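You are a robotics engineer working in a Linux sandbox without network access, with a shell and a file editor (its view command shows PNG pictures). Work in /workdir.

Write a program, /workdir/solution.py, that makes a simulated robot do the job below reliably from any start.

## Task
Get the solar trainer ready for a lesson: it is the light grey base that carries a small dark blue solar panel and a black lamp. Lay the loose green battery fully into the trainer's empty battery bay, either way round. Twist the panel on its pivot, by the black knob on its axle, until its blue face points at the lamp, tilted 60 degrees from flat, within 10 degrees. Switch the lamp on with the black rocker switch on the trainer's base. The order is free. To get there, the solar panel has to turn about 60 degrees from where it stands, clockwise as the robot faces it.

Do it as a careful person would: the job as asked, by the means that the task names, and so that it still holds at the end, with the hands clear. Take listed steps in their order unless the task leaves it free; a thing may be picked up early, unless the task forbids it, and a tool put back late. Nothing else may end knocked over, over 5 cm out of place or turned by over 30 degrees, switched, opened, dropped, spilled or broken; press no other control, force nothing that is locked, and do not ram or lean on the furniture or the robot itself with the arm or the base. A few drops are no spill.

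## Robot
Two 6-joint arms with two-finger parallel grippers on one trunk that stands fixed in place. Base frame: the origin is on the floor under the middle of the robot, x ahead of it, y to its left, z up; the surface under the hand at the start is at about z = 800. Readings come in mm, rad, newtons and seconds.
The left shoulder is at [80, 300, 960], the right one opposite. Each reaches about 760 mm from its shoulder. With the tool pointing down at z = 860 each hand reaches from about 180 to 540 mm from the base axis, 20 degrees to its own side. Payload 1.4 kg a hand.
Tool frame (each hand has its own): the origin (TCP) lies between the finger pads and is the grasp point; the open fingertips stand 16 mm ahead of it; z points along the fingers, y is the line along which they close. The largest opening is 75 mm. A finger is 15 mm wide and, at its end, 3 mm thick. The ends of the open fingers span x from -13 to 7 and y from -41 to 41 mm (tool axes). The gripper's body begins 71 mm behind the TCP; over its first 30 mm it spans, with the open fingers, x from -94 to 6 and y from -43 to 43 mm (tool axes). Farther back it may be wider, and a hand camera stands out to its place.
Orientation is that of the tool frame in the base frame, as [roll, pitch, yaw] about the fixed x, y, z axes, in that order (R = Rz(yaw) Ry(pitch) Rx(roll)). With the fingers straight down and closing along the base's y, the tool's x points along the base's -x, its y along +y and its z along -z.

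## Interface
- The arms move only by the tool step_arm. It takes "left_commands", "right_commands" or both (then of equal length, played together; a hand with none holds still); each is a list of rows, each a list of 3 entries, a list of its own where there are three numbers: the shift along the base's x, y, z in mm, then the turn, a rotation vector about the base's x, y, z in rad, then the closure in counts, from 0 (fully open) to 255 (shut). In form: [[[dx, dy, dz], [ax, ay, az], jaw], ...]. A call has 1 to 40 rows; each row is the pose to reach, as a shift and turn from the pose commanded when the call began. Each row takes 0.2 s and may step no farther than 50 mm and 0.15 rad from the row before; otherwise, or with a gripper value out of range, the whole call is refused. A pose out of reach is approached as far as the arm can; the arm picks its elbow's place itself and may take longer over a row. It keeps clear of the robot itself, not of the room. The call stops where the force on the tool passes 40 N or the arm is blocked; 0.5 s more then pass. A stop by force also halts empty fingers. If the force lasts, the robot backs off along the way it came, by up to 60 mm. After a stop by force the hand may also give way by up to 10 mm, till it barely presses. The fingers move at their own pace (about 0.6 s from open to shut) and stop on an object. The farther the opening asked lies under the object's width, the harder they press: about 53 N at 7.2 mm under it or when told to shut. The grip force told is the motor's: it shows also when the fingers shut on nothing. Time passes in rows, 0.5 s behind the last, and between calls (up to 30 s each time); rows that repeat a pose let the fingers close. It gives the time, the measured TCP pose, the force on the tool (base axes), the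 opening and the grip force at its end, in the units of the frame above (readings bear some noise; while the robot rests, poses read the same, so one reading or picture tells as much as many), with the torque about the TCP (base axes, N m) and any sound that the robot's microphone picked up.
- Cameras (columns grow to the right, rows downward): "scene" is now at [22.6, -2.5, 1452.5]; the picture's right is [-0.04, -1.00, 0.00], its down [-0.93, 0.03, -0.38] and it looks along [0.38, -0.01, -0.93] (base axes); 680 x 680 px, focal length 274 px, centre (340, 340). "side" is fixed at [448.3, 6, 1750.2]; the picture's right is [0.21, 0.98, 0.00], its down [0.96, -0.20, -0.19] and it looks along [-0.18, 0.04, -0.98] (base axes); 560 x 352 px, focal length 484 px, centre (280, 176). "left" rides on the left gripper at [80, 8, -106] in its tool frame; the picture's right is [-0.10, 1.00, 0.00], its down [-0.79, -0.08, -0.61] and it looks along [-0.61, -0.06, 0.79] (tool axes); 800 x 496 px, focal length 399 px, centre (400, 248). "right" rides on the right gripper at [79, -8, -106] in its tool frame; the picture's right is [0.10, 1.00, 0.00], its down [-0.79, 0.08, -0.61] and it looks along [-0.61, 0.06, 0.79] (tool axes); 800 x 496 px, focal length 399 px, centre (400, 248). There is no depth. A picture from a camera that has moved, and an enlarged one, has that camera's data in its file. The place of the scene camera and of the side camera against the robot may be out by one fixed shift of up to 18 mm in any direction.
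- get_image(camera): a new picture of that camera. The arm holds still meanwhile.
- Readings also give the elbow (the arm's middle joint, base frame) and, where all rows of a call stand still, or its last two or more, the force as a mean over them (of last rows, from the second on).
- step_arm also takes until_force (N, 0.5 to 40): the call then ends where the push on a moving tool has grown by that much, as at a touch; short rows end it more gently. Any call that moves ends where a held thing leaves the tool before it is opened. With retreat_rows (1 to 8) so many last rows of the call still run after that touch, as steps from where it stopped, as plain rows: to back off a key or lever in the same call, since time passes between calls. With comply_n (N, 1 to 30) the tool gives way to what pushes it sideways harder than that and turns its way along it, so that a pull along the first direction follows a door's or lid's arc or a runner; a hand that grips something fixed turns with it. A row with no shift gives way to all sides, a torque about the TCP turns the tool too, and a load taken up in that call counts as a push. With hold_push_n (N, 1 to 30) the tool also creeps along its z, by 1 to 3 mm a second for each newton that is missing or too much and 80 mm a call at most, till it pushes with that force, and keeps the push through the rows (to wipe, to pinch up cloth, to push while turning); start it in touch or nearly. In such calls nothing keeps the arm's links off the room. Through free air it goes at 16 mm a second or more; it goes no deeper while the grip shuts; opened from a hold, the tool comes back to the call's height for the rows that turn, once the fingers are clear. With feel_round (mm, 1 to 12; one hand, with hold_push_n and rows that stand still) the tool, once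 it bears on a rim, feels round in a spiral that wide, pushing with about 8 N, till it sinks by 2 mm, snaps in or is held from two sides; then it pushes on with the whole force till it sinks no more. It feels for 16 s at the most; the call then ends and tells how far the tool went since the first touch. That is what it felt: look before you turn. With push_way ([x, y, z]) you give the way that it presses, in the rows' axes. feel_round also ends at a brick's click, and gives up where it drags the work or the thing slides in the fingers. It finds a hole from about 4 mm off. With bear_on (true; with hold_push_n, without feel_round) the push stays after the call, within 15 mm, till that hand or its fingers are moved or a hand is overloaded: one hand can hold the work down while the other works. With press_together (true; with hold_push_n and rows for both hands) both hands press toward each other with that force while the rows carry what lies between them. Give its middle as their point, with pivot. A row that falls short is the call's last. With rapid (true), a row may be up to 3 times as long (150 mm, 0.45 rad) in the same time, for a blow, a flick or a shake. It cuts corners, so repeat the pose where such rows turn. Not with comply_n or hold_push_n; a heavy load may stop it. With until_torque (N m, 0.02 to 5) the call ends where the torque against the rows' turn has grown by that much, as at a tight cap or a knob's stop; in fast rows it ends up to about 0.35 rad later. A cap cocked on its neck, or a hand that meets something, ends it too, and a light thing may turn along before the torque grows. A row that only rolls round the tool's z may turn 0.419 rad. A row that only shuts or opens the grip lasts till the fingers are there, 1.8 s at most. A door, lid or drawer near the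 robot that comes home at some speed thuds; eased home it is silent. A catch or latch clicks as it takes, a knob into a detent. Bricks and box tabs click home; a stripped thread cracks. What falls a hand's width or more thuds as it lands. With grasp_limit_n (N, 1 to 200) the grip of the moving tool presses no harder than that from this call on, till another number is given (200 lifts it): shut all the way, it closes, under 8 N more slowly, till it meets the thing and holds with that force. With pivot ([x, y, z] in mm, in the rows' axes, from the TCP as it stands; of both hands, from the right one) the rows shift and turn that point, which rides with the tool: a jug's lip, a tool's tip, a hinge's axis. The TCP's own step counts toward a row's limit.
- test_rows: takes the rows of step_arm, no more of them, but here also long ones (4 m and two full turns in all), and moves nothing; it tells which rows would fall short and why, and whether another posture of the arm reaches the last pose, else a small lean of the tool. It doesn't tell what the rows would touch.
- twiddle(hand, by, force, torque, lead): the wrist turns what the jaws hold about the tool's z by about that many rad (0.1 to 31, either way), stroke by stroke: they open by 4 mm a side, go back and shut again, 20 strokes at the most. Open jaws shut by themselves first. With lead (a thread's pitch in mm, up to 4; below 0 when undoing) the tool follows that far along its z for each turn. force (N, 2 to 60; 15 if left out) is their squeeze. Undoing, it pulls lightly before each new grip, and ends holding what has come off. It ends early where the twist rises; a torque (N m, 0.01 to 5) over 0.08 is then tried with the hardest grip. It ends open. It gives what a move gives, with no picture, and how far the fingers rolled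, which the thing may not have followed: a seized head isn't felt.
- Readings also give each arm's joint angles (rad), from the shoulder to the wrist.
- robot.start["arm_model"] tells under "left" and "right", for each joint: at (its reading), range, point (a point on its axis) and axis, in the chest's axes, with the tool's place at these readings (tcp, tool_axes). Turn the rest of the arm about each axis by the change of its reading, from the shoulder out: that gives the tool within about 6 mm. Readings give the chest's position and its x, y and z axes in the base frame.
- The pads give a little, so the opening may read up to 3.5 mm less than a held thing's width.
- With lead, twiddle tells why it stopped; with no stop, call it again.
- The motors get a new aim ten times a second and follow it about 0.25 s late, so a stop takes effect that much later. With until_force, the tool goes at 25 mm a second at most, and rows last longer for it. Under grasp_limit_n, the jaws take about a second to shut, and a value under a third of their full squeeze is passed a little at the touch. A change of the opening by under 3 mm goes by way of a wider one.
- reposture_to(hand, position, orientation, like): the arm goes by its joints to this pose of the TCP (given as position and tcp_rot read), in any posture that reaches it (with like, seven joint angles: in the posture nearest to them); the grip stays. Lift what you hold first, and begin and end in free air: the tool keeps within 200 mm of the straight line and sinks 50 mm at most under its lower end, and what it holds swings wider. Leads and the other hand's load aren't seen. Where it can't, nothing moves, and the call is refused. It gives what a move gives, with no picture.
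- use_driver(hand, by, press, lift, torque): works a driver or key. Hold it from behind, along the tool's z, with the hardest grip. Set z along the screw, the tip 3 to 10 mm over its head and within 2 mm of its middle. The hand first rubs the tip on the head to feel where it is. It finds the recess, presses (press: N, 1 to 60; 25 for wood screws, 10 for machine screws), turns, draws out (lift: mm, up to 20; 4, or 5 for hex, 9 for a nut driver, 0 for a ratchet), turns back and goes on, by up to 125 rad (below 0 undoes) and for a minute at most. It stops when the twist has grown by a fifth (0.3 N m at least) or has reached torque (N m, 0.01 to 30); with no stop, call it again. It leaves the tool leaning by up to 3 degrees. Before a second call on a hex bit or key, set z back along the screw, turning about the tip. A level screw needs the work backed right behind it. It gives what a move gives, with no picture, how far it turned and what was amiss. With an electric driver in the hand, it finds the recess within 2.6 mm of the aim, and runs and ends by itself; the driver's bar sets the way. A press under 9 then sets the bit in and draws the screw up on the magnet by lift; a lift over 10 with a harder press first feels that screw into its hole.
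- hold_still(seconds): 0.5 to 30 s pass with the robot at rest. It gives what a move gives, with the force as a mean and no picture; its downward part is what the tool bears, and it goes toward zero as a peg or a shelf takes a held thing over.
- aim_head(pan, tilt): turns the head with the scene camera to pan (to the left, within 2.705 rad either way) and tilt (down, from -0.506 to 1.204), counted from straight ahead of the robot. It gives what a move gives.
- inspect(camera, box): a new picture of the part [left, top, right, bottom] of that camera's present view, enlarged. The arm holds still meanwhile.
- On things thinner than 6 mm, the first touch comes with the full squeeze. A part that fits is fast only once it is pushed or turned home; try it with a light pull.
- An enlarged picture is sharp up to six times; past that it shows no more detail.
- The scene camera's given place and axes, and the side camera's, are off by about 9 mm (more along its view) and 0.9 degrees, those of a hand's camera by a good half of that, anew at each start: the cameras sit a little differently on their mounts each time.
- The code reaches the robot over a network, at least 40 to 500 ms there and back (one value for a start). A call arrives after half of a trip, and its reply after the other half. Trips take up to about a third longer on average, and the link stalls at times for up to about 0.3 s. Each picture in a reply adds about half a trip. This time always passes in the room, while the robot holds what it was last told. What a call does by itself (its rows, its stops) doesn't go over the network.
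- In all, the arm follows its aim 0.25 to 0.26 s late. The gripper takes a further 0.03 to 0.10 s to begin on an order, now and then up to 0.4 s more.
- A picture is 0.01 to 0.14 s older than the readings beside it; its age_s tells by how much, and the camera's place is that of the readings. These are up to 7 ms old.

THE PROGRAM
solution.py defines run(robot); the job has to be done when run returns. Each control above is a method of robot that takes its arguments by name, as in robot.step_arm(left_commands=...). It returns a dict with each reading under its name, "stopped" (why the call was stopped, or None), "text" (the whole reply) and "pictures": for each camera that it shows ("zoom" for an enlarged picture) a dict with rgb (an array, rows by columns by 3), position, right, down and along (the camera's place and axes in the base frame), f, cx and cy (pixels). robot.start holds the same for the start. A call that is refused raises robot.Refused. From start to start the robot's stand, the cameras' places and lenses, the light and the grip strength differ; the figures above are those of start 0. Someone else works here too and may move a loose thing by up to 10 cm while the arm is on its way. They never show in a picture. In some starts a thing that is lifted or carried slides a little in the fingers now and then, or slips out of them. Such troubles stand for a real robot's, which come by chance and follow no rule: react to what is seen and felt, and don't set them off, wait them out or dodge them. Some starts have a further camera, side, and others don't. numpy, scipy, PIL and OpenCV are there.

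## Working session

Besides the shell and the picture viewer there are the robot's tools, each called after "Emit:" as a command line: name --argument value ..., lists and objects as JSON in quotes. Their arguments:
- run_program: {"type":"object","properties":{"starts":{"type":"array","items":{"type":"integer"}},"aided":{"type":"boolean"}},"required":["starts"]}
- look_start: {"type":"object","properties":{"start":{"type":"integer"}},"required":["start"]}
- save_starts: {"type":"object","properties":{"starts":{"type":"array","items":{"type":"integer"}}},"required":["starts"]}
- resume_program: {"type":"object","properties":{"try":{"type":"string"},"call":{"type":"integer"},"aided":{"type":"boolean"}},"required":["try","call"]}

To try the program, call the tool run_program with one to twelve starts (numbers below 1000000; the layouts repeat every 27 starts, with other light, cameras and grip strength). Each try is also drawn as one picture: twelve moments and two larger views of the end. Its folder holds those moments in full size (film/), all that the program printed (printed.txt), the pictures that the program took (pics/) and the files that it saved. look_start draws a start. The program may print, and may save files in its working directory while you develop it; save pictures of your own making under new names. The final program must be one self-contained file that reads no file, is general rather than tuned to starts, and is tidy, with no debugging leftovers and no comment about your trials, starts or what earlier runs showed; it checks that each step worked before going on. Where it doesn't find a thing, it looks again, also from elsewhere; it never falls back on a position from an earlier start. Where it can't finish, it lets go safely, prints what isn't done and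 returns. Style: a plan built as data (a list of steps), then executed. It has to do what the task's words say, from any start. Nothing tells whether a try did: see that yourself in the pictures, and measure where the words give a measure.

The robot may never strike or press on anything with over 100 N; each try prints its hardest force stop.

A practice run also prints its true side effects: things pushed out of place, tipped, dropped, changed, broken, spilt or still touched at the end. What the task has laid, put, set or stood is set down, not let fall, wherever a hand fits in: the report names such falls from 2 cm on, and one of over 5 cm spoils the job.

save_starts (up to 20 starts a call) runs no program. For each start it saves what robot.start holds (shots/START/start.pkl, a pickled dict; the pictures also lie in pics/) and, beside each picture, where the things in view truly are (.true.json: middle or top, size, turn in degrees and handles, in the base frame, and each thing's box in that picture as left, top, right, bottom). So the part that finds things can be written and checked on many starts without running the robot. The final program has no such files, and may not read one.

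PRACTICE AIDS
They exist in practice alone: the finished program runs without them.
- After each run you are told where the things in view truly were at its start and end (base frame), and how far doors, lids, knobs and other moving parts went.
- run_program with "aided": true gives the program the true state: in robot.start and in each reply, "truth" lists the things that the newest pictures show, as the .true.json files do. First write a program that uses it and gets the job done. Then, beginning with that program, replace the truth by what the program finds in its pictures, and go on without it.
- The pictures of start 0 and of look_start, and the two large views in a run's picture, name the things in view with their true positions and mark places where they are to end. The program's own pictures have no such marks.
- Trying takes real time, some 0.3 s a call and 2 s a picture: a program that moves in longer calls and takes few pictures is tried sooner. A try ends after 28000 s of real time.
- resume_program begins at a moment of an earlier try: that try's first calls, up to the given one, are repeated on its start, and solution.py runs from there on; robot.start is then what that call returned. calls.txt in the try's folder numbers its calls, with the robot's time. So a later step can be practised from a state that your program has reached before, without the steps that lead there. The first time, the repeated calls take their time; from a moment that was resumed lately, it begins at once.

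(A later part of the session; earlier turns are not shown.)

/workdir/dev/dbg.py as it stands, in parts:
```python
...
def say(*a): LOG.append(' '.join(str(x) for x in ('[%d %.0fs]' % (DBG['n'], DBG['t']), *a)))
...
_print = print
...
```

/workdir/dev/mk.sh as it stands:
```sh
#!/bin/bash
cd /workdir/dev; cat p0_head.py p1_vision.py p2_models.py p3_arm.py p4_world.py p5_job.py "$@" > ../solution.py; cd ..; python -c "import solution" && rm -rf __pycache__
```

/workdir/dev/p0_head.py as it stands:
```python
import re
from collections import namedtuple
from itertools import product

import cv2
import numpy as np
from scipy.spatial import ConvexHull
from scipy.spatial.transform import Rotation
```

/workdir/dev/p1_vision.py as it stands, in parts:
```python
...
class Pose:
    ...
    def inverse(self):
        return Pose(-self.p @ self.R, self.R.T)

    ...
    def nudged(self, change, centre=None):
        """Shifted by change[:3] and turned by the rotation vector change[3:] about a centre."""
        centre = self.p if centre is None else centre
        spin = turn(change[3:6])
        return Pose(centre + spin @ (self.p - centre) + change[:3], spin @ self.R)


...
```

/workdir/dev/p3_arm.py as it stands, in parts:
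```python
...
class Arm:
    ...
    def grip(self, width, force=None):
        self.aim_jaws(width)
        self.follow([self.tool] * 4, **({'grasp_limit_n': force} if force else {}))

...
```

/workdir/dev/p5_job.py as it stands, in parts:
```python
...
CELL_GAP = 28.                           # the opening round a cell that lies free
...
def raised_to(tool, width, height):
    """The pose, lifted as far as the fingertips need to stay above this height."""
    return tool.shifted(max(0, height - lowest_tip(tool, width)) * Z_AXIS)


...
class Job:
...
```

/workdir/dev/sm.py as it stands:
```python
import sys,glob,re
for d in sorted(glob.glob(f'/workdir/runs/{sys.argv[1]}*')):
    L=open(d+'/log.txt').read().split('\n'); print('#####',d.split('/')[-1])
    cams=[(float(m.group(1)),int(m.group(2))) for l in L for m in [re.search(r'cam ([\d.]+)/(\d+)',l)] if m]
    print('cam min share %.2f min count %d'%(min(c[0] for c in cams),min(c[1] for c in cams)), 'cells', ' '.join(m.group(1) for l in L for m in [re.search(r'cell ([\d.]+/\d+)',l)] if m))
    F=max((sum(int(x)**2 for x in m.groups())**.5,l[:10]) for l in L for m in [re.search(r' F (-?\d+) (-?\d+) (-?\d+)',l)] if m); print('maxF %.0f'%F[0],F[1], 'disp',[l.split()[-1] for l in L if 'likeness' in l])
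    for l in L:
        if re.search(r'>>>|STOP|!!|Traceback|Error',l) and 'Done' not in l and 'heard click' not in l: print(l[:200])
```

Emit:
run_program --starts '[0,19,20,21,22,23]' --aided true

```text
start 0: the program ran to its end; ended at 358 s after 210 calls; force stops 0; side effects: none; picture: runs/014_start0/film.png
truly, at the start (base frame, mm): green cell middle [335.0, -130.0, 807.0], turned -90.0 degrees; solar trainer right cell bay top [415.0, 87.0, 830.0], turned 90.0 degrees; solar panel middle [445.0, 190.0, 882.0], turned to 0.0 degrees (shut 0.0, open 80.0); solar trainer lamp switch middle [489.0, 20.0, 835.0], turned to -7.0 degrees (shut -7.0, open 7.0); distance sensor middle [428.0, 358.0, 811.0], turned 89.0 degrees; servo middle [431.0, 426.0, 825.0], turned 92.0 degrees; rover kit tray middle [440.0, 470.0, 815.0], turned 90.0 degrees; solar trainer middle [450.0, 130.0, 896.0], turned 90.0 degrees; robot wheel middle [492.0, 454.0, 816.0], turned 89.0 degrees; motor driver module middle [418.0, 490.0, 809.0], turned 91.0 degrees; small motor middle [504.0, 514.0, 812.0], turned 90.0 degrees; red cell middle [415.0, 53.0, 837.0], turned -90.0 degrees; small motor middle [503.0, 553.0, 812.0], turned 90.0 degrees; lab balance side door middle [630.0, -229.0, 992.0], slid to 0.0 (shut 0.0, open 108.0); purple cell middle [767.0, 124.0, 837.0], turned -90.0 degrees; stepper motor middle [690.0, -130.0, 828.0], turned 105.0 degrees
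truly, at the end (base frame, mm): green cell middle [417.0, 89.0, 837.0], turned 90.0 degrees; solar trainer right cell bay top [415.0, 87.0, 830.0], turned 90.0 degrees; solar panel middle [445.0, 190.0, 882.0], turned to 59.9 degrees (shut 0.0, open 80.0); solar trainer lamp switch middle [489.0, 20.0, 835.0], turned to 7.0 degrees (shut -7.0, open 7.0); distance sensor middle [428.0, 358.0, 811.0], turned 89.0 degrees; servo middle [431.0, 426.0, 825.0], turned 92.0 degrees; rover kit tray middle [440.0, 470.0, 815.0], turned 90.0 degrees; robot wheel middle [492.0, 454.0, 816.0], turned 89.0 degrees; small motor middle [504.0, 514.0, 812.0], turned 90.0 degrees; solar trainer middle [450.0, 130.0, 896.0], turned 90.0 degrees; small motor middle [503.0, 553.0, 812.0], turned 90.0 degrees; red cell middle [415.0, 53.0, 837.0], turned -90.0 degrees; lab balance side door middle [630.0, -229.0, 992.0], slid to 0.0 (shut 0.0, open 108.0)
truly, parts that move: solar panel turns from 0 (shut) to 80 (open) degrees: 0 at the start, 0 to 59.9 on the way, 59.9 at the end; solar trainer lamp switch turns from -7 (shut) to 7 (open) degrees: -7 at the start, -7 to 7 on the way, 7 at the end; lab balance side door slides from 0 (shut) to 108 (open) mm: 0 at the start, 0 to 0 on the way, 0 at the end; dynamo crank turns from 0 (shut) to 360 (open) degrees: 0 at the start, 0 to 0 on the way, 0 at the end
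FAULT move to [-128.9 -346.7    7. ] 4
lay cell: the cell is no longer where it was
lay cell: the cell is not to be seen
FAULT drop at [-82.1 -41.2  61.2]
lay cell: the cell is not where the fingers held it
Done: the panel faces the lamp at 60 degrees; the green battery lies in its bay; the lamp is on

start 19: the program ran to its end; ended at 288 s after 172 calls; force stops 0; side effects: none; picture: runs/014_start19/film.png
truly, at the start (base frame, mm): green cell middle [385.0, -80.0, 807.0], turned -90.0 degrees; solar trainer right cell bay top [465.0, 137.0, 830.0], turned 90.0 degrees; solar panel middle [495.0, 240.0, 882.0], turned to 0.0 degrees (shut 0.0, open 80.0); solar trainer lamp switch middle [539.0, 70.0, 835.0], turned to -7.0 degrees (shut -7.0, open 7.0); distance sensor middle [478.0, 408.0, 811.0], turned 89.0 degrees; solar trainer middle [500.0, 180.0, 896.0], turned 90.0 degrees; servo middle [481.0, 476.0, 825.0], turned 92.0 degrees; red cell middle [465.0, 103.0, 837.0], turned -90.0 degrees; rover kit tray middle [490.0, 520.0, 815.0], turned 90.0 degrees; motor driver module middle [468.0, 540.0, 809.0], turned 91.0 degrees; robot wheel middle [542.0, 504.0, 816.0], turned 89.0 degrees; small motor middle [554.0, 564.0, 812.0], turned 90.0 degrees; small motor middle [553.0, 603.0, 812.0], turned 90.0 degrees; lab balance side door middle [680.0, -179.0, 992.0], slid to 0.0 (shut 0.0, open 108.0); purple cell middle [817.0, 174.0, 837.0], turned -90.0 degrees
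truly, at the end (base frame, mm): green cell middle [467.0, 135.0, 837.0], turned -90.0 degrees; solar trainer right cell bay top [465.0, 137.0, 830.0], turned 90.0 degrees; solar panel middle [495.0, 240.0, 882.0], turned to 60.5 degrees (shut 0.0, open 80.0); solar trainer lamp switch middle [539.0, 70.0, 835.0], turned to 6.9 degrees (shut -7.0, open 7.0); distance sensor middle [478.0, 408.0, 811.0], turned 89.0 degrees; servo middle [481.0, 476.0, 825.0], turned 92.0 degrees; rover kit tray middle [490.0, 520.0, 815.0], turned 90.0 degrees; solar trainer middle [500.0, 180.0, 896.0], turned 90.0 degrees; red cell middle [465.0, 103.0, 837.0], turned -90.0 degrees; robot wheel middle [542.0, 504.0, 816.0], turned 89.0 degrees; small motor middle [554.0, 564.0, 812.0], turned 90.0 degrees; small motor middle [553.0, 603.0, 812.0], turned 90.0 degrees
truly, parts that move: solar panel turns from 0 (shut) to 80 (open) degrees: 0 at the start, 0 to 60.5 on the way, 60.5 at the end; solar trainer lamp switch turns from -7 (shut) to 7 (open) degrees: -7 at the start, -7 to 7 on the way, 6.9 at the end; lab balance side door slides from 0 (shut) to 108 (open) mm: 0 at the start, 0 to 0 on the way, 0 at the end; dynamo crank turns from 0 (shut) to 360 (open) degrees: 0 at the start, 0 to 0 on the way, 0 at the end; logic trainer a switch turns from -7 (shut) to 7 (open) degrees: -7 at the start, -7 to -7 on the way, -7 at the end
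FAULT move to [-153.5 -173.1    7. ] 37
lay cell: the cell is no longer where it was
FAULT drop at [-137.8 -110.3   40.6]
lay cell: the cell is not where the fingers held it
Done: the panel faces the lamp at 60 degrees; the green battery lies in its bay; the lamp is on

start 20: the program ran to its end; ended at 315 s after 172 calls; force stops 0; side effects: none; picture: runs/014_start20/film.png
truly, at the start (base frame, mm): green cell middle [385.0, -130.0, 807.0], turned -90.0 degrees; solar trainer right cell bay top [465.0, 87.0, 830.0], turned 90.0 degrees; solar panel middle [495.0, 190.0, 882.0], turned to 0.0 degrees (shut 0.0, open 80.0); solar trainer lamp switch middle [539.0, 20.0, 835.0], turned to -7.0 degrees (shut -7.0, open 7.0); distance sensor middle [478.0, 358.0, 811.0], turned 89.0 degrees; servo middle [481.0, 426.0, 825.0], turned 92.0 degrees; rover kit tray middle [490.0, 470.0, 815.0], turned 90.0 degrees; motor driver module middle [468.0, 490.0, 809.0], turned 91.0 degrees; solar trainer middle [500.0, 130.0, 896.0], turned 90.0 degrees; robot wheel middle [542.0, 454.0, 816.0], turned 89.0 degrees; red cell middle [465.0, 53.0, 837.0], turned -90.0 degrees; small motor middle [554.0, 514.0, 812.0], turned 90.0 degrees; small motor middle [553.0, 553.0, 812.0], turned 90.0 degrees; lab balance side door middle [680.0, -229.0, 992.0], slid to 0.0 (shut 0.0, open 108.0)
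truly, at the end (base frame, mm): green cell middle [466.0, 86.0, 837.0], turned -90.0 degrees; solar trainer right cell bay top [465.0, 87.0, 830.0], turned 90.0 degrees; solar panel middle [495.0, 190.0, 882.0], turned to 60.0 degrees (shut 0.0, open 80.0); solar trainer lamp switch middle [539.0, 20.0, 835.0], turned to 7.0 degrees (shut -7.0, open 7.0); distance sensor middle [478.0, 358.0, 811.0], turned 89.0 degrees; servo middle [481.0, 426.0, 825.0], turned 92.0 degrees; motor driver module middle [468.0, 490.0, 809.0], turned 91.0 degrees; rover kit tray middle [490.0, 470.0, 815.0], turned 90.0 degrees; robot wheel middle [542.0, 454.0, 816.0], turned 89.0 degrees; small motor middle [554.0, 514.0, 812.0], turned 90.0 degrees; solar trainer middle [500.0, 130.0, 896.0], turned 90.0 degrees; small motor middle [553.0, 553.0, 812.0], turned 90.0 degrees; red cell middle [465.0, 53.0, 837.0], turned -90.0 degrees; lab balance side door middle [680.0, -229.0, 992.0], slid to 0.0 (shut 0.0, open 108.0)
truly, parts that move: solar panel turns from 0 (shut) to 80 (open) degrees: 0 at the start, 0 to 60 on the way, 60 at the end; solar trainer lamp switch turns from -7 (shut) to 7 (open) degrees: -7 at the start, -7 to 7 on the way, 7 at the end; lab balance side door slides from 0 (shut) to 108 (open) mm: 0 at the start, 0 to 0 on the way, 0 at the end; dynamo crank turns from 0 (shut) to 360 (open) degrees: 0 at the start, 0 to 0 on the way, 0 at the end
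FAULT move to [-152.8 -205.9    7. ] -6
lay cell: the cell is no longer where it was
FAULT drop at [-141.9 -140.3   35.2]
lay cell: the cell is not where the fingers held it
Done: the panel faces the lamp at 60 degrees; the green battery lies in its bay; the lamp is on

start 21: the program ran to its end; ended at 302 s after 180 calls; force stops 0; side effects: none; picture: runs/014_start21/film.png
truly, at the start (base frame, mm): green cell middle [385.0, -130.0, 807.0], turned -90.0 degrees; solar trainer right cell bay top [465.0, 87.0, 830.0], turned 90.0 degrees; solar panel middle [495.0, 190.0, 882.0], turned to 0.0 degrees (shut 0.0, open 80.0); solar trainer lamp switch middle [539.0, 20.0, 835.0], turned to -7.0 degrees (shut -7.0, open 7.0); distance sensor middle [478.0, 358.0, 811.0], turned 89.0 degrees; servo middle [481.0, 426.0, 825.0], turned 92.0 degrees; rover kit tray middle [490.0, 470.0, 815.0], turned 90.0 degrees; motor driver module middle [468.0, 490.0, 809.0], turned 91.0 degrees; solar trainer middle [500.0, 130.0, 896.0], turned 90.0 degrees; robot wheel middle [542.0, 454.0, 816.0], turned 89.0 degrees; red cell middle [465.0, 53.0, 837.0], turned -90.0 degrees; small motor middle [554.0, 514.0, 812.0], turned 90.0 degrees; small motor middle [553.0, 553.0, 812.0], turned 90.0 degrees; balance pan middle [679.0, -330.0, 893.0], turned 90.0 degrees; lab balance side door middle [680.0, -229.0, 992.0], slid to 0.0 (shut 0.0, open 108.0)
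truly, at the end (base frame, mm): green cell middle [466.0, 87.0, 837.0], turned -90.0 degrees; solar trainer right cell bay top [465.0, 87.0, 830.0], turned 90.0 degrees; solar panel middle [495.0, 190.0, 882.0], turned to 60.0 degrees (shut 0.0, open 80.0); solar trainer lamp switch middle [539.0, 20.0, 835.0], turned to 6.9 degrees (shut -7.0, open 7.0); distance sensor middle [478.0, 358.0, 811.0], turned 89.0 degrees; servo middle [481.0, 426.0, 825.0], turned 92.0 degrees; motor driver module middle [468.0, 490.0, 809.0], turned 91.0 degrees; rover kit tray middle [490.0, 470.0, 815.0], turned 90.0 degrees; robot wheel middle [542.0, 454.0, 816.0], turned 89.0 degrees; solar trainer middle [500.0, 130.0, 896.0], turned 90.0 degrees; small motor middle [554.0, 514.0, 812.0], turned 90.0 degrees; small motor middle [553.0, 553.0, 812.0], turned 90.0 degrees; red cell middle [465.0, 53.0, 837.0], turned -90.0 degrees; balance pan middle [679.0, -330.0, 893.0], turned 90.0 degrees; lab balance side door middle [680.0, -229.0, 992.0], slid to 0.0 (shut 0.0, open 108.0)
truly, parts that move: solar panel turns from 0 (shut) to 80 (open) degrees: 0 at the start, 0 to 60 on the way, 60 at the end; solar trainer lamp switch turns from -7 (shut) to 7 (open) degrees: -7 at the start, -7 to 7 on the way, 6.9 at the end; lab balance side door slides from 0 (shut) to 108 (open) mm: 0 at the start, 0 to 0 on the way, 0 at the end; dynamo crank turns from 0 (shut) to 360 (open) degrees: 0 at the start, 0 to 0 on the way, 0 at the end; logic trainer a switch turns from -7 (shut) to 7 (open) degrees: -7 at the start, -7 to -7 on the way, -7 at the end; lab balance tare button slides from 0 (shut) to 2 (open) mm: -0 at the start, -0 to -0 on the way, -0 at the end
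FAULT move to [-164.6 -213.9    7. ] -18
lay cell: the cell is no longer where it was
FAULT drop at [-104.5  -41.    60.8]
lay cell: the cell is not where the fingers held it
Done: the panel faces the lamp at 60 degrees; the green battery lies in its bay; the lamp is on

start 22: the program ran to its end; ended at 294 s after 183 calls; force stops 0; side effects: none; picture: runs/014_start22/film.png
truly, at the start (base frame, mm): green cell middle [385.0, -130.0, 807.0], turned -90.0 degrees; solar trainer right cell bay top [465.0, 87.0, 830.0], turned 90.0 degrees; solar panel middle [495.0, 190.0, 882.0], turned to 0.0 degrees (shut 0.0, open 80.0); solar trainer lamp switch middle [539.0, 20.0, 835.0], turned to -7.0 degrees (shut -7.0, open 7.0); distance sensor middle [478.0, 358.0, 811.0], turned 89.0 degrees; servo middle [481.0, 426.0, 825.0], turned 92.0 degrees; rover kit tray middle [490.0, 470.0, 815.0], turned 90.0 degrees; solar trainer middle [500.0, 130.0, 896.0], turned 90.0 degrees; motor driver module middle [468.0, 490.0, 809.0], turned 91.0 degrees; robot wheel middle [542.0, 454.0, 816.0], turned 89.0 degrees; red cell middle [465.0, 53.0, 837.0], turned -90.0 degrees; small motor middle [554.0, 514.0, 812.0], turned 90.0 degrees; small motor middle [553.0, 553.0, 812.0], turned 90.0 degrees; lab balance side door middle [680.0, -229.0, 992.0], slid to 0.0 (shut 0.0, open 108.0)
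truly, at the end (base frame, mm): green cell middle [465.0, 86.0, 837.0], turned -90.0 degrees; solar trainer right cell bay top [465.0, 87.0, 830.0], turned 90.0 degrees; solar panel middle [495.0, 190.0, 882.0], turned to 60.0 degrees (shut 0.0, open 80.0); solar trainer lamp switch middle [539.0, 20.0, 835.0], turned to 7.0 degrees (shut -7.0, open 7.0); distance sensor middle [478.0, 358.0, 811.0], turned 89.0 degrees; servo middle [481.0, 426.0, 825.0], turned 92.0 degrees; rover kit tray middle [490.0, 470.0, 815.0], turned 90.0 degrees; solar trainer middle [500.0, 130.0, 896.0], turned 90.0 degrees; robot wheel middle [542.0, 454.0, 816.0], turned 89.0 degrees; red cell middle [465.0, 53.0, 837.0], turned -90.0 degrees; small motor middle [554.0, 514.0, 812.0], turned 90.0 degrees; small motor middle [553.0, 553.0, 812.0], turned 90.0 degrees
truly, parts that move: solar panel turns from 0 (shut) to 80 (open) degrees: 0 at the start, 0 to 60 on the way, 60 at the end; solar trainer lamp switch turns from -7 (shut) to 7 (open) degrees: -7 at the start, -7 to 7 on the way, 7 at the end; lab balance side door slides from 0 (shut) to 108 (open) mm: 0 at the start, 0 to 0 on the way, 0 at the end; dynamo crank turns from 0 (shut) to 360 (open) degrees: 0 at the start, 0 to 0 on the way, 0 at the end
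FAULT move to [ -61.2 -190.     7. ] 34
lay cell: the cell is no longer where it was
FAULT drop at [-124.   -42.2   57.7]
lay cell: the cell is not where the fingers held it
Done: the panel faces the lamp at 60 degrees; the green battery lies in its bay; the lamp is on

start 23: the program ran to its end; ended at 349 s after 214 calls; force stops 0; side effects: none; picture: runs/014_start23/film.png
truly, at the start (base frame, mm): green cell middle [385.0, -130.0, 807.0], turned -90.0 degrees; solar trainer right cell bay top [465.0, 87.0, 830.0], turned 90.0 degrees; solar panel middle [495.0, 190.0, 882.0], turned to 0.0 degrees (shut 0.0, open 80.0); solar trainer lamp switch middle [539.0, 20.0, 835.0], turned to -7.0 degrees (shut -7.0, open 7.0); distance sensor middle [478.0, 358.0, 811.0], turned 89.0 degrees; servo middle [481.0, 426.0, 825.0], turned 92.0 degrees; rover kit tray middle [490.0, 470.0, 815.0], turned 90.0 degrees; solar trainer middle [500.0, 130.0, 896.0], turned 90.0 degrees; motor driver module middle [468.0, 490.0, 809.0], turned 91.0 degrees; robot wheel middle [542.0, 454.0, 816.0], turned 89.0 degrees; red cell middle [465.0, 53.0, 837.0], turned -90.0 degrees; small motor middle [554.0, 514.0, 812.0], turned 90.0 degrees; small motor middle [553.0, 553.0, 812.0], turned 90.0 degrees; balance pan middle [679.0, -330.0, 893.0], turned 90.0 degrees; lab balance side door middle [680.0, -229.0, 992.0], slid to 0.0 (shut 0.0, open 108.0)
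truly, at the end (base frame, mm): green cell middle [465.0, 88.0, 837.0], turned -90.0 degrees; solar trainer right cell bay top [465.0, 87.0, 830.0], turned 90.0 degrees; solar panel middle [495.0, 190.0, 882.0], turned to 61.3 degrees (shut 0.0, open 80.0); solar trainer lamp switch middle [539.0, 20.0, 835.0], turned to 6.9 degrees (shut -7.0, open 7.0); distance sensor middle [478.0, 358.0, 811.0], turned 89.0 degrees; servo middle [481.0, 426.0, 825.0], turned 92.0 degrees; motor driver module middle [468.0, 490.0, 809.0], turned 91.0 degrees; rover kit tray middle [490.0, 470.0, 815.0], turned 90.0 degrees; robot wheel middle [542.0, 454.0, 816.0], turned 89.0 degrees; small motor middle [554.0, 514.0, 812.0], turned 90.0 degrees; solar trainer middle [500.0, 130.0, 896.0], turned 90.0 degrees; small motor middle [553.0, 553.0, 812.0], turned 90.0 degrees; red cell middle [465.0, 53.0, 837.0], turned -90.0 degrees; balance pan middle [679.0, -330.0, 893.0], turned 90.0 degrees; lab balance side door middle [680.0, -229.0, 992.0], slid to 0.0 (shut 0.0, open 108.0)
truly, parts that move: solar panel turns from 0 (shut) to 80 (open) degrees: 0 at the start, 0 to 61.3 on the way, 61.3 at the end; solar trainer lamp switch turns from -7 (shut) to 7 (open) degrees: -7 at the start, -7 to 7 on the way, 6.9 at the end; lab balance side door slides from 0 (shut) to 108 (open) mm: 0 at the start, 0 to 0 on the way, 0 at the end; dynamo crank turns from 0 (shut) to 360 (open) degrees: 0 at the start, 0 to 0 on the way, 0 at the end
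FAULT move to [ -39.6 -249.7    7. ] 5
lay cell: the cell is no longer where it was
FAULT drop at [-128.   -41.7   58.7]
lay cell: the cell is not where the fingers held it
Done: the panel faces the lamp at 60 degrees; the green battery lies in its bay; the lamp is on
```

```bash
cd /workdir/dev; python sm.py 014 | cut -c1-330; grep -E '==|>>>|FAULT|score' ../runs/014_start0/log.txt; grep -A12 '== seek' ../runs/014_start0/log.txt | cut -c1-130
```

```text
##### 014_start0
cam min share 0.76 min count 141 cells 0.56/80 0.85/120 0.94/130 0.92/125 0.76/104 0.85/57 0.00/0 0.65/92 0.96/136 0.13/17 0.12/16 0.66/94 0.96/136 0.93/129 0.92/125 0.82/112 0.84/58 0.85/58 0.60/85 0.94/134 0.91/127 0.92/125 0.79/108 0.86/55 0.00/0 0.91/129 0.65/92 0.86/118 0.88/120 0.84/114 0.88/50 0.91/52 0.95/52 0.84/49 0.81
maxF 8 [27 44s]   disp ['1.000', '0.998', '0.695', '0.695']
[66 114s] >>> lay cell: the cell is no longer where it was
[79 147s] >>> lay cell: the cell is not to be seen
[128 231s] >>> lay cell: the cell is not where the fingers held it
##### 014_start19
cam min share 0.76 min count 141 cells 0.66/93 0.96/135 0.93/128 0.91/125 0.79/108 0.84/57 0.00/0 0.61/86 0.84/119 0.68/96 0.94/134 0.96/132 0.93/127 0.84/114 0.84/59 0.02/2 0.65/92 0.95/135 0.96/132 0.94/128 0.76/104 0.85/58 0.85/58 0.85/58 0.86/60 0.88/60 0.89/62 0.87/61 0.63/90 0.96/136 0.64/91 0.95/135
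maxF 9 [148 255s] disp ['1.000', '0.997', '0.678', '0.679']
[63 112s] >>> lay cell: the cell is no longer where it was
[93 168s] >>> lay cell: the cell is not where the fingers held it
##### 014_start20
cam min share 0.66 min count 108 cells 0.56/80 0.95/135 0.93/128 0.91/125 0.76/104 0.84/58 0.00/0 0.68/96 0.95/135 0.71/101 0.88/125 0.96/133 0.93/126 0.89/121 0.83/58 0.01/1 0.66/94 0.96/136 0.96/132 0.92/125 0.87/118 0.85/56 0.82/53 0.82/54 0.86/57 0.85/58 0.88/57 0.85/55 0.62/88 0.96/136 0.64/91 0.96/137
maxF 8 [64 125s]  disp ['1.000', '0.997', '0.688', '0.688']
[66 125s] >>> lay cell: the cell is no longer where it was
[94 184s] >>> lay cell: the cell is not where the fingers held it
##### 014_start21
cam min share 0.68 min count 169 cells 0.58/83 0.84/119 0.94/132 0.93/127 0.76/103 0.84/58 0.00/0 0.60/85 0.90/128 0.34/24 0.40/23 0.38/51 0.66/78 0.96/132 0.93/126 0.78/106 0.84/59 0.19/16 0.68/95 0.97/136 0.96/132 0.93/127 0.81/110 0.85/58 0.78/53 0.78/53 0.78/54 0.81/55 0.81/55 0.80/55 0.62/87 0.95/133 0.63/88 0.94/131
maxF 9 [61 111s]  disp ['1.000', '0.998', '0.680', '0.681']
[63 111s] >>> lay cell: the cell is no longer where it was
[98 182s] >>> lay cell: the cell is not where the fingers held it
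##### 014_start22
cam min share 0.65 min count 95 cells 0.60/85 0.96/136 0.92/129 0.93/126 0.76/104 0.84/57 0.00/0 0.49/69 0.86/120 0.70/94 0.95/135 0.96/132 0.93/126 0.90/123 0.85/58 0.17/13 0.68/96 0.96/136 0.94/132 0.93/127 0.85/115 0.89/57 0.86/55 0.89/57 0.88/58 0.89/59 0.89/59 0.89/59 0.89/59 0.62/88 0.94/134 0.62/88 0.92/131
maxF 8 [63 114s]  disp ['1.000', '0.996', '0.684', '0.684']
[65 114s] >>> lay cell: the cell is no longer where it was
[95 170s] >>> lay cell: the cell is not where the fingers held it
##### 014_start23
cam min share 0.64 min count 92 cells 0.67/95 0.94/134 0.95/131 0.91/125 0.72/98 0.80/56 0.01/1 0.67/95 0.96/136 0.67/95 0.95/135 0.93/130 0.92/125 0.81/110 0.88/57 0.89/58 0.68/96 0.96/136 0.96/132 0.93/126 0.82/111 0.84/61 0.07/7 0.68/95 0.97/136 0.96/132 0.93/126 0.85/115 0.83/57 0.75/51 0.79/54 0.80/55 0.83/59 0.81/57 0.80/5
maxF 9 [184 307s] disp ['1.000', '0.996', '0.771', '0.772']
[65 118s] >>> lay cell: the cell is no longer where it was
[125 222s] >>> lay cell: the cell is not where the fingers held it
[9 8s] == clear_hands
[31 49s] == clear_hands
[38 59s] FAULT move to [-128.9 -346.7    7. ] 4
[40 66s] grip score right 10.0
[61 100s] == clear_hands
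[63 106s] FAULT done; stale place is used
[63 106s] == lay_cell
[63 106s] grip score left 10.0
[63 106s] grip score right 10.0
[66 114s] >>> lay cell: the cell is no longer where it was
[66 114s] == clear_hands
[72 125s] == lay_cell
[72 125s] == seek_cell
[79 147s] >>> lay cell: the cell is not to be seen
[79 147s] == clear_hands
[82 147s] == lay_cell
[82 147s] grip score left 4.0
[82 147s] grip score right 10.0
[96 170s] == set_cell_down
[104 188s] == clear_hands
[110 197s] == lay_cell
[110 197s] grip score left 10.0
[110 197s] grip score right 10.0
[123 225s] FAULT drop at [-82.1 -41.2  61.2]
[125 228s] == put_cell_in_bay
[128 231s] >>> lay cell: the cell is not where the fingers held it
[128 231s] == clear_hands
[133 241s] == lay_cell
[133 241s] grip score left 10.0
[133 241s] grip score right 10.0
[145 263s] == put_cell_in_bay
[171 294s] == clear_hands
[200 347s] == clear_hands
[210 354s] >>> Done: the panel faces the lamp at 60 degrees; the green battery lies in its bay; the lamp is on
[72 125s] == seek_cell
[73 131s]    r 20 [ 84.2 266.7  -1. ] tip [-115.3 -237.1  140.7] F -3 -3 -1 w 27.7
[74 131s] cam 0.96/439 [-0.8  0.8  6.3] [-0.1  0.2  0.2] panel 60.0
[75 136s]    r 20 [ -83.5 -269.    -8.3] tip [-199.1 -509.7  135.9] F -1 2 -2 w 27.7
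[76 140s]    l 13 [  74.3 -105.   -11.6] tip [-106.9  127.9  149.2] F -3 1 -1 w 27.7
[77 140s] cam 0.76/418 [-2.6 -6.6  7. ] [-2.   0.7  1. ] panel 60.0
[78 140s] cell 0.13/17 [-114.3 -332.     7. ] yaw 105.3 tilt 0.0 true [-131. -344.    7.] -86.0 90
[78 140s] cell 0.12/16 [-117.6 -326.4    7. ] yaw -65.1 tilt 0.0 true [-131. -344.    7.] -86.0 90
[79 147s]    l 13 [-72.2 112.3  -3.7] tip [-179.4  231.7  154.8] F 2 -1 2 w 27.7
[79 147s] >>> lay cell: the cell is not to be seen
[79 147s] == clear_hands
[80 147s] cam 0.97/789 [-0.  0. -0.] [-0. -0. -0.] panel 60.0
[82 147s] cell 0.66/94 [-120.6 -344.     7. ] yaw -176.1 tilt 0.1 true [-131. -344.    7.] -86.0 90
```

```bash
cd /workdir/dev; cat > fault3.py <<'EOF'

# ---- forced faults (development only): the cell sits otherwise in the fingers than the program believes
FAULT = dict(n=0)
def _rng(job): return FAULT.setdefault('rng', np.random.default_rng(int(abs(job.world.robot.start['pictures']['scene']['position'][0] * 1e3 + job.world.robot.start['pictures']['left']['position'][1] * 1e5))))
_pick = Job.pick_cell
def pick_cell(self, arm, cell, grip):
    FAULT['n'] += 1
    if FAULT['n'] > 1: return _pick(self, arm, cell, grip)
    rng = _rng(self); dx, dz, dp = rng.uniform(-9, 9), rng.uniform(0, 3), rng.uniform(-9, 18)
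    nominal = grip.inverse() @ cell
    odd = grip.nudged([dx, 0, dz, 0, -np.radians(dp), 0], cell.p)
    odd = raised_to(odd, CELL_GAP, 0)
    say('FAULT', dx, dz, dp); _print('FAULT %.1f %.1f %.1f' % (dx, dz, dp))
    _pick(self, arm, cell, odd); arm.held = nominal
Job.pick_cell = pick_cell
EOF
./mk.sh dbg.py fault3.py
```

```text
(no output)
```

Emit:
run_program --starts '[3,24,25,26,27,28]' --aided true

```text
start 3: the program ran to its end; ended at 173 s after 115 calls; force stops 0; side effects: none; picture: runs/015_start3/film.png
truly, at the start (base frame, mm): green cell middle [335.0, -130.0, 807.0], turned -90.0 degrees; solar trainer right cell bay top [415.0, 87.0, 830.0], turned 90.0 degrees; solar panel middle [445.0, 190.0, 882.0], turned to 0.0 degrees (shut 0.0, open 80.0); solar trainer lamp switch middle [489.0, 20.0, 835.0], turned to -7.0 degrees (shut -7.0, open 7.0); distance sensor middle [428.0, 358.0, 811.0], turned 89.0 degrees; servo middle [431.0, 426.0, 825.0], turned 92.0 degrees; solar trainer middle [450.0, 130.0, 896.0], turned 90.0 degrees; rover kit tray middle [440.0, 470.0, 815.0], turned 90.0 degrees; robot wheel middle [492.0, 454.0, 816.0], turned 89.0 degrees; motor driver module middle [418.0, 490.0, 809.0], turned 91.0 degrees; small motor middle [504.0, 514.0, 812.0], turned 90.0 degrees; red cell middle [415.0, 53.0, 837.0], turned -90.0 degrees; small motor middle [503.0, 553.0, 812.0], turned 90.0 degrees; lab balance side door middle [630.0, -229.0, 992.0], slid to 0.0 (shut 0.0, open 108.0); purple cell middle [767.0, 124.0, 837.0], turned -90.0 degrees; stepper motor middle [690.0, -130.0, 828.0], turned 105.0 degrees
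truly, at the end (base frame, mm): green cell middle [416.0, 85.0, 837.0], turned -90.0 degrees; solar trainer right cell bay top [415.0, 87.0, 830.0], turned 90.0 degrees; solar panel middle [445.0, 190.0, 882.0], turned to 59.1 degrees (shut 0.0, open 80.0); solar trainer lamp switch middle [489.0, 20.0, 835.0], turned to 6.9 degrees (shut -7.0, open 7.0); distance sensor middle [428.0, 358.0, 811.0], turned 89.0 degrees; servo middle [431.0, 426.0, 825.0], turned 92.0 degrees; rover kit tray middle [440.0, 470.0, 815.0], turned 90.0 degrees; robot wheel middle [492.0, 454.0, 816.0], turned 89.0 degrees; solar trainer middle [450.0, 130.0, 896.0], turned 90.0 degrees; small motor middle [503.0, 553.0, 812.0], turned 90.0 degrees; red cell middle [415.0, 53.0, 837.0], turned -90.0 degrees; lab balance side door middle [630.0, -229.0, 992.0], slid to 0.0 (shut 0.0, open 108.0)
truly, parts that move: solar panel turns from 0 (shut) to 80 (open) degrees: 0 at the start, 0 to 59.1 on the way, 59.1 at the end; solar trainer lamp switch turns from -7 (shut) to 7 (open) degrees: -7 at the start, -7 to 7 on the way, 6.9 at the end; lab balance side door slides from 0 (shut) to 108 (open) mm: 0 at the start, 0 to 0 on the way, 0 at the end; dynamo crank turns from 0 (shut) to 360 (open) degrees: 0 at the start, 0 to 0 on the way, 0 at the end; logic trainer a switch turns from -7 (shut) to 7 (open) degrees: -7 at the start, -7 to -7 on the way, -7 at the end
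FAULT 2.4 0.8 -6.4
Done: the panel faces the lamp at 60 degrees; the green battery lies in its bay; the lamp is on

start 24: the program ran to its end; ended at 208 s after 125 calls; force stops 0; side effects: none; picture: runs/015_start24/film.png
truly, at the start (base frame, mm): green cell middle [385.0, -130.0, 807.0], turned -90.0 degrees; solar trainer right cell bay top [465.0, 87.0, 830.0], turned 90.0 degrees; solar panel middle [495.0, 190.0, 882.0], turned to 0.0 degrees (shut 0.0, open 80.0); solar trainer lamp switch middle [539.0, 20.0, 835.0], turned to -7.0 degrees (shut -7.0, open 7.0); distance sensor middle [478.0, 358.0, 811.0], turned 89.0 degrees; servo middle [481.0, 426.0, 825.0], turned 92.0 degrees; rover kit tray middle [490.0, 470.0, 815.0], turned 90.0 degrees; solar trainer middle [500.0, 130.0, 896.0], turned 90.0 degrees; motor driver module middle [468.0, 490.0, 809.0], turned 91.0 degrees; robot wheel middle [542.0, 454.0, 816.0], turned 89.0 degrees; red cell middle [465.0, 53.0, 837.0], turned -90.0 degrees; small motor middle [554.0, 514.0, 812.0], turned 90.0 degrees; small motor middle [553.0, 553.0, 812.0], turned 90.0 degrees; lab balance side door middle [680.0, -229.0, 992.0], slid to 0.0 (shut 0.0, open 108.0)
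truly, at the end (base frame, mm): green cell middle [467.0, 85.0, 837.0], turned -90.0 degrees; solar trainer right cell bay top [465.0, 87.0, 830.0], turned 90.0 degrees; solar panel middle [495.0, 190.0, 882.0], turned to 59.2 degrees (shut 0.0, open 80.0); solar trainer lamp switch middle [539.0, 20.0, 835.0], turned to 6.9 degrees (shut -7.0, open 7.0); distance sensor middle [478.0, 358.0, 811.0], turned 89.0 degrees; servo middle [481.0, 426.0, 825.0], turned 92.0 degrees; motor driver module middle [468.0, 490.0, 809.0], turned 91.0 degrees; rover kit tray middle [490.0, 470.0, 815.0], turned 90.0 degrees; robot wheel middle [542.0, 454.0, 816.0], turned 89.0 degrees; small motor middle [554.0, 514.0, 812.0], turned 90.0 degrees; solar trainer middle [500.0, 130.0, 896.0], turned 90.0 degrees; small motor middle [553.0, 553.0, 812.0], turned 90.0 degrees; red cell middle [465.0, 53.0, 837.0], turned -90.0 degrees
truly, parts that move: solar panel turns from 0 (shut) to 80 (open) degrees: 0 at the start, 0 to 59.2 on the way, 59.2 at the end; solar trainer lamp switch turns from -7 (shut) to 7 (open) degrees: -7 at the start, -7 to 7 on the way, 6.9 at the end; lab balance side door slides from 0 (shut) to 108 (open) mm: 0 at the start, 0 to 0 on the way, 0 at the end; dynamo crank turns from 0 (shut) to 360 (open) degrees: 0 at the start, 0 to 0 on the way, 0 at the end
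FAULT 1.2 2.6 6.7
Done: the panel faces the lamp at 60 degrees; the green battery lies in its bay; the lamp is on

start 25: the program ran to its end; ended at 240 s after 144 calls; force stops 0; side effects: none; picture: runs/015_start25/film.png
truly, at the start (base frame, mm): green cell middle [385.0, -130.0, 807.0], turned -90.0 degrees; solar trainer right cell bay top [465.0, 87.0, 830.0], turned 90.0 degrees; solar panel middle [495.0, 190.0, 882.0], turned to 0.0 degrees (shut 0.0, open 80.0); solar trainer lamp switch middle [539.0, 20.0, 835.0], turned to -7.0 degrees (shut -7.0, open 7.0); distance sensor middle [478.0, 358.0, 811.0], turned 89.0 degrees; servo middle [481.0, 426.0, 825.0], turned 92.0 degrees; rover kit tray middle [490.0, 470.0, 815.0], turned 90.0 degrees; motor driver module middle [468.0, 490.0, 809.0], turned 91.0 degrees; solar trainer middle [500.0, 130.0, 896.0], turned 90.0 degrees; robot wheel middle [542.0, 454.0, 816.0], turned 89.0 degrees; red cell middle [465.0, 53.0, 837.0], turned -90.0 degrees; small motor middle [554.0, 514.0, 812.0], turned 90.0 degrees; small motor middle [553.0, 553.0, 812.0], turned 90.0 degrees; lab balance side door middle [680.0, -229.0, 992.0], slid to 0.0 (shut 0.0, open 108.0)
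truly, at the end (base frame, mm): green cell middle [463.0, 87.0, 837.0], turned -92.0 degrees; solar trainer right cell bay top [465.0, 87.0, 830.0], turned 90.0 degrees; solar panel middle [495.0, 190.0, 882.0], turned to 59.0 degrees (shut 0.0, open 80.0); solar trainer lamp switch middle [539.0, 20.0, 835.0], turned to 6.9 degrees (shut -7.0, open 7.0); distance sensor middle [478.0, 358.0, 811.0], turned 89.0 degrees; servo middle [481.0, 426.0, 825.0], turned 92.0 degrees; motor driver module middle [468.0, 490.0, 809.0], turned 91.0 degrees; rover kit tray middle [490.0, 470.0, 815.0], turned 90.0 degrees; robot wheel middle [542.0, 454.0, 816.0], turned 89.0 degrees; solar trainer middle [500.0, 130.0, 896.0], turned 90.0 degrees; red cell middle [465.0, 53.0, 837.0], turned -90.0 degrees; small motor middle [554.0, 514.0, 812.0], turned 90.0 degrees; small motor middle [553.0, 553.0, 812.0], turned 90.0 degrees
truly, parts that move: solar panel turns from 0 (shut) to 80 (open) degrees: 0 at the start, 0 to 59 on the way, 59 at the end; solar trainer lamp switch turns from -7 (shut) to 7 (open) degrees: -7 at the start, -7 to 7 on the way, 6.9 at the end; lab balance side door slides from 0 (shut) to 108 (open) mm: 0 at the start, 0 to 0 on the way, 0 at the end; dynamo crank turns from 0 (shut) to 360 (open) degrees: 0 at the start, 0 to 0 on the way, 0 at the end
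FAULT 6.0 0.9 7.9
Done: the panel faces the lamp at 60 degrees; the green battery lies in its bay; the lamp is on

start 26: the program ran to its end; ended at 172 s after 114 calls; force stops 0; side effects: none; picture: runs/015_start26/film.png
truly, at the start (base frame, mm): green cell middle [385.0, -130.0, 807.0], turned -90.0 degrees; solar trainer right cell bay top [465.0, 87.0, 830.0], turned 90.0 degrees; solar panel middle [495.0, 190.0, 882.0], turned to 0.0 degrees (shut 0.0, open 80.0); solar trainer lamp switch middle [539.0, 20.0, 835.0], turned to -7.0 degrees (shut -7.0, open 7.0); distance sensor middle [478.0, 358.0, 811.0], turned 89.0 degrees; servo middle [481.0, 426.0, 825.0], turned 92.0 degrees; solar trainer middle [500.0, 130.0, 896.0], turned 90.0 degrees; rover kit tray middle [490.0, 470.0, 815.0], turned 90.0 degrees; motor driver module middle [468.0, 490.0, 809.0], turned 91.0 degrees; robot wheel middle [542.0, 454.0, 816.0], turned 89.0 degrees; red cell middle [465.0, 53.0, 837.0], turned -90.0 degrees; small motor middle [554.0, 514.0, 812.0], turned 90.0 degrees; small motor middle [553.0, 553.0, 812.0], turned 90.0 degrees; balance pan middle [679.0, -330.0, 893.0], turned 90.0 degrees; lab balance side door middle [680.0, -229.0, 992.0], slid to 0.0 (shut 0.0, open 108.0)
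truly, at the end (base frame, mm): green cell middle [465.0, 86.0, 837.0], turned -90.0 degrees; solar trainer right cell bay top [465.0, 87.0, 830.0], turned 90.0 degrees; solar panel middle [495.0, 190.0, 882.0], turned to 60.2 degrees (shut 0.0, open 80.0); solar trainer lamp switch middle [539.0, 20.0, 835.0], turned to 7.0 degrees (shut -7.0, open 7.0); distance sensor middle [478.0, 358.0, 811.0], turned 89.0 degrees; servo middle [481.0, 426.0, 825.0], turned 92.0 degrees; motor driver module middle [468.0, 490.0, 809.0], turned 91.0 degrees; rover kit tray middle [490.0, 470.0, 815.0], turned 90.0 degrees; robot wheel middle [542.0, 454.0, 816.0], turned 89.0 degrees; small motor middle [554.0, 514.0, 812.0], turned 90.0 degrees; solar trainer middle [500.0, 130.0, 896.0], turned 90.0 degrees; small motor middle [553.0, 553.0, 812.0], turned 90.0 degrees; red cell middle [465.0, 53.0, 837.0], turned -90.0 degrees; balance pan middle [679.0, -330.0, 893.0], turned 90.0 degrees
truly, parts that move: solar panel turns from 0 (shut) to 80 (open) degrees: 0 at the start, 0 to 60.2 on the way, 60.2 at the end; solar trainer lamp switch turns from -7 (shut) to 7 (open) degrees: -7 at the start, -7 to 7 on the way, 7 at the end; lab balance side door slides from 0 (shut) to 108 (open) mm: 0 at the start, 0 to 0 on the way, 0 at the end; dynamo crank turns from 0 (shut) to 360 (open) degrees: 0 at the start, 0 to 0 on the way, 0 at the end; lab balance tare button slides from 0 (shut) to 2 (open) mm: -0 at the start, -0 to -0 on the way, -0 at the end; logic trainer a switch turns from -7 (shut) to 7 (open) degrees: -7 at the start, -7 to -7 on the way, -7 at the end
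FAULT -3.6 2.0 -4.1
Done: the panel faces the lamp at 60 degrees; the green battery lies in its bay; the lamp is on

start 27: the program ran to its end; ended at 187 s after 132 calls; force stops 0; side effects: none; picture: runs/015_start27/film.png
truly, at the start (base frame, mm): green cell middle [335.0, -130.0, 807.0], turned -90.0 degrees; solar trainer right cell bay top [415.0, 87.0, 830.0], turned 90.0 degrees; solar panel middle [445.0, 190.0, 882.0], turned to 0.0 degrees (shut 0.0, open 80.0); solar trainer lamp switch middle [489.0, 20.0, 835.0], turned to -7.0 degrees (shut -7.0, open 7.0); distance sensor middle [428.0, 358.0, 811.0], turned 89.0 degrees; servo middle [431.0, 426.0, 825.0], turned 92.0 degrees; rover kit tray middle [440.0, 470.0, 815.0], turned 90.0 degrees; robot wheel middle [492.0, 454.0, 816.0], turned 89.0 degrees; solar trainer middle [450.0, 130.0, 896.0], turned 90.0 degrees; motor driver module middle [418.0, 490.0, 809.0], turned 91.0 degrees; small motor middle [504.0, 514.0, 812.0], turned 90.0 degrees; red cell middle [415.0, 53.0, 837.0], turned -90.0 degrees; small motor middle [503.0, 553.0, 812.0], turned 90.0 degrees; balance pan middle [628.0, -330.0, 893.0], turned 90.0 degrees; lab balance side door middle [630.0, -229.0, 992.0], slid to 0.0 (shut 0.0, open 108.0); purple cell middle [767.0, 124.0, 837.0], turned -90.0 degrees
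truly, at the end (base frame, mm): green cell middle [416.0, 86.0, 837.0], turned -90.0 degrees; solar trainer right cell bay top [415.0, 87.0, 830.0], turned 90.0 degrees; solar panel middle [445.0, 190.0, 882.0], turned to 59.3 degrees (shut 0.0, open 80.0); solar trainer lamp switch middle [489.0, 20.0, 835.0], turned to 7.0 degrees (shut -7.0, open 7.0); distance sensor middle [428.0, 358.0, 811.0], turned 89.0 degrees; servo middle [431.0, 426.0, 825.0], turned 92.0 degrees; motor driver module middle [418.0, 490.0, 809.0], turned 91.0 degrees; rover kit tray middle [440.0, 470.0, 815.0], turned 90.0 degrees; robot wheel middle [492.0, 454.0, 816.0], turned 89.0 degrees; solar trainer middle [450.0, 130.0, 896.0], turned 90.0 degrees; small motor middle [504.0, 514.0, 812.0], turned 90.0 degrees; red cell middle [415.0, 53.0, 837.0], turned -90.0 degrees; small motor middle [503.0, 553.0, 812.0], turned 90.0 degrees; balance pan middle [628.0, -330.0, 893.0], turned 90.0 degrees; lab balance side door middle [630.0, -229.0, 992.0], slid to 0.0 (shut 0.0, open 108.0)
truly, parts that move: solar panel turns from 0 (shut) to 80 (open) degrees: 0 at the start, 0 to 59.3 on the way, 59.3 at the end; solar trainer lamp switch turns from -7 (shut) to 7 (open) degrees: -7 at the start, -7 to 7 on the way, 7 at the end; lab balance side door slides from 0 (shut) to 108 (open) mm: 0 at the start, 0 to 0 on the way, 0 at the end; dynamo crank turns from 0 (shut) to 360 (open) degrees: 0 at the start, 0 to 0 on the way, 0 at the end
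FAULT -6.0 0.3 15.7
lay cell: the fingers missed the cell
Done: the panel faces the lamp at 60 degrees; the green battery lies in its bay; the lamp is on

start 28: the program ran to its end; ended at 174 s after 120 calls; force stops 0; side effects: none; picture: runs/015_start28/film.png
truly, at the start (base frame, mm): green cell middle [385.0, -80.0, 807.0], turned -90.0 degrees; solar trainer right cell bay top [465.0, 137.0, 830.0], turned 90.0 degrees; solar panel middle [495.0, 240.0, 882.0], turned to 0.0 degrees (shut 0.0, open 80.0); solar trainer lamp switch middle [539.0, 70.0, 835.0], turned to -7.0 degrees (shut -7.0, open 7.0); distance sensor middle [478.0, 408.0, 811.0], turned 89.0 degrees; solar trainer middle [500.0, 180.0, 896.0], turned 90.0 degrees; servo middle [481.0, 476.0, 825.0], turned 92.0 degrees; red cell middle [465.0, 103.0, 837.0], turned -90.0 degrees; rover kit tray middle [490.0, 520.0, 815.0], turned 90.0 degrees; motor driver module middle [468.0, 540.0, 809.0], turned 91.0 degrees; robot wheel middle [542.0, 504.0, 816.0], turned 89.0 degrees; small motor middle [554.0, 564.0, 812.0], turned 90.0 degrees; small motor middle [553.0, 603.0, 812.0], turned 90.0 degrees; balance pan middle [679.0, -280.0, 893.0], turned 90.0 degrees; lab balance side door middle [680.0, -179.0, 992.0], slid to 0.0 (shut 0.0, open 108.0); purple cell middle [817.0, 174.0, 837.0], turned -90.0 degrees
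truly, at the end (base frame, mm): green cell middle [467.0, 135.0, 837.0], turned -90.0 degrees; solar trainer right cell bay top [465.0, 137.0, 830.0], turned 90.0 degrees; solar panel middle [495.0, 240.0, 882.0], turned to 59.3 degrees (shut 0.0, open 80.0); solar trainer lamp switch middle [539.0, 70.0, 835.0], turned to 6.9 degrees (shut -7.0, open 7.0); distance sensor middle [478.0, 408.0, 811.0], turned 89.0 degrees; servo middle [481.0, 476.0, 825.0], turned 92.0 degrees; rover kit tray middle [490.0, 520.0, 815.0], turned 90.0 degrees; solar trainer middle [500.0, 180.0, 896.0], turned 90.0 degrees; robot wheel middle [542.0, 504.0, 816.0], turned 89.0 degrees; red cell middle [465.0, 103.0, 837.0], turned -90.0 degrees; small motor middle [554.0, 564.0, 812.0], turned 90.0 degrees; small motor middle [553.0, 603.0, 812.0], turned 90.0 degrees; balance pan middle [679.0, -280.0, 893.0], turned 90.0 degrees
truly, parts that move: solar panel turns from 0 (shut) to 80 (open) degrees: 0 at the start, 0 to 59.3 on the way, 59.3 at the end; solar trainer lamp switch turns from -7 (shut) to 7 (open) degrees: -7 at the start, -7 to 7 on the way, 6.9 at the end; lab balance side door slides from 0 (shut) to 108 (open) mm: 0 at the start, 0 to 0 on the way, 0 at the end; dynamo crank turns from 0 (shut) to 360 (open) degrees: 0 at the start, 0 to 0 on the way, 0 at the end; logic trainer power switch turns from -7 (shut) to 7 (open) degrees: -7 at the start, -7 to -7 on the way, -7 at the end; logic trainer a switch turns from -7 (shut) to 7 (open) degrees: -7 at the start, -7 to -7 on the way, -7 at the end; lab balance tare button slides from 0 (shut) to 2 (open) mm: -0 at the start, -0 to -0 on the way, -0 at the end
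FAULT -4.5 1.2 12.3
Done: the panel faces the lamp at 60 degrees; the green battery lies in its bay; the lamp is on
```

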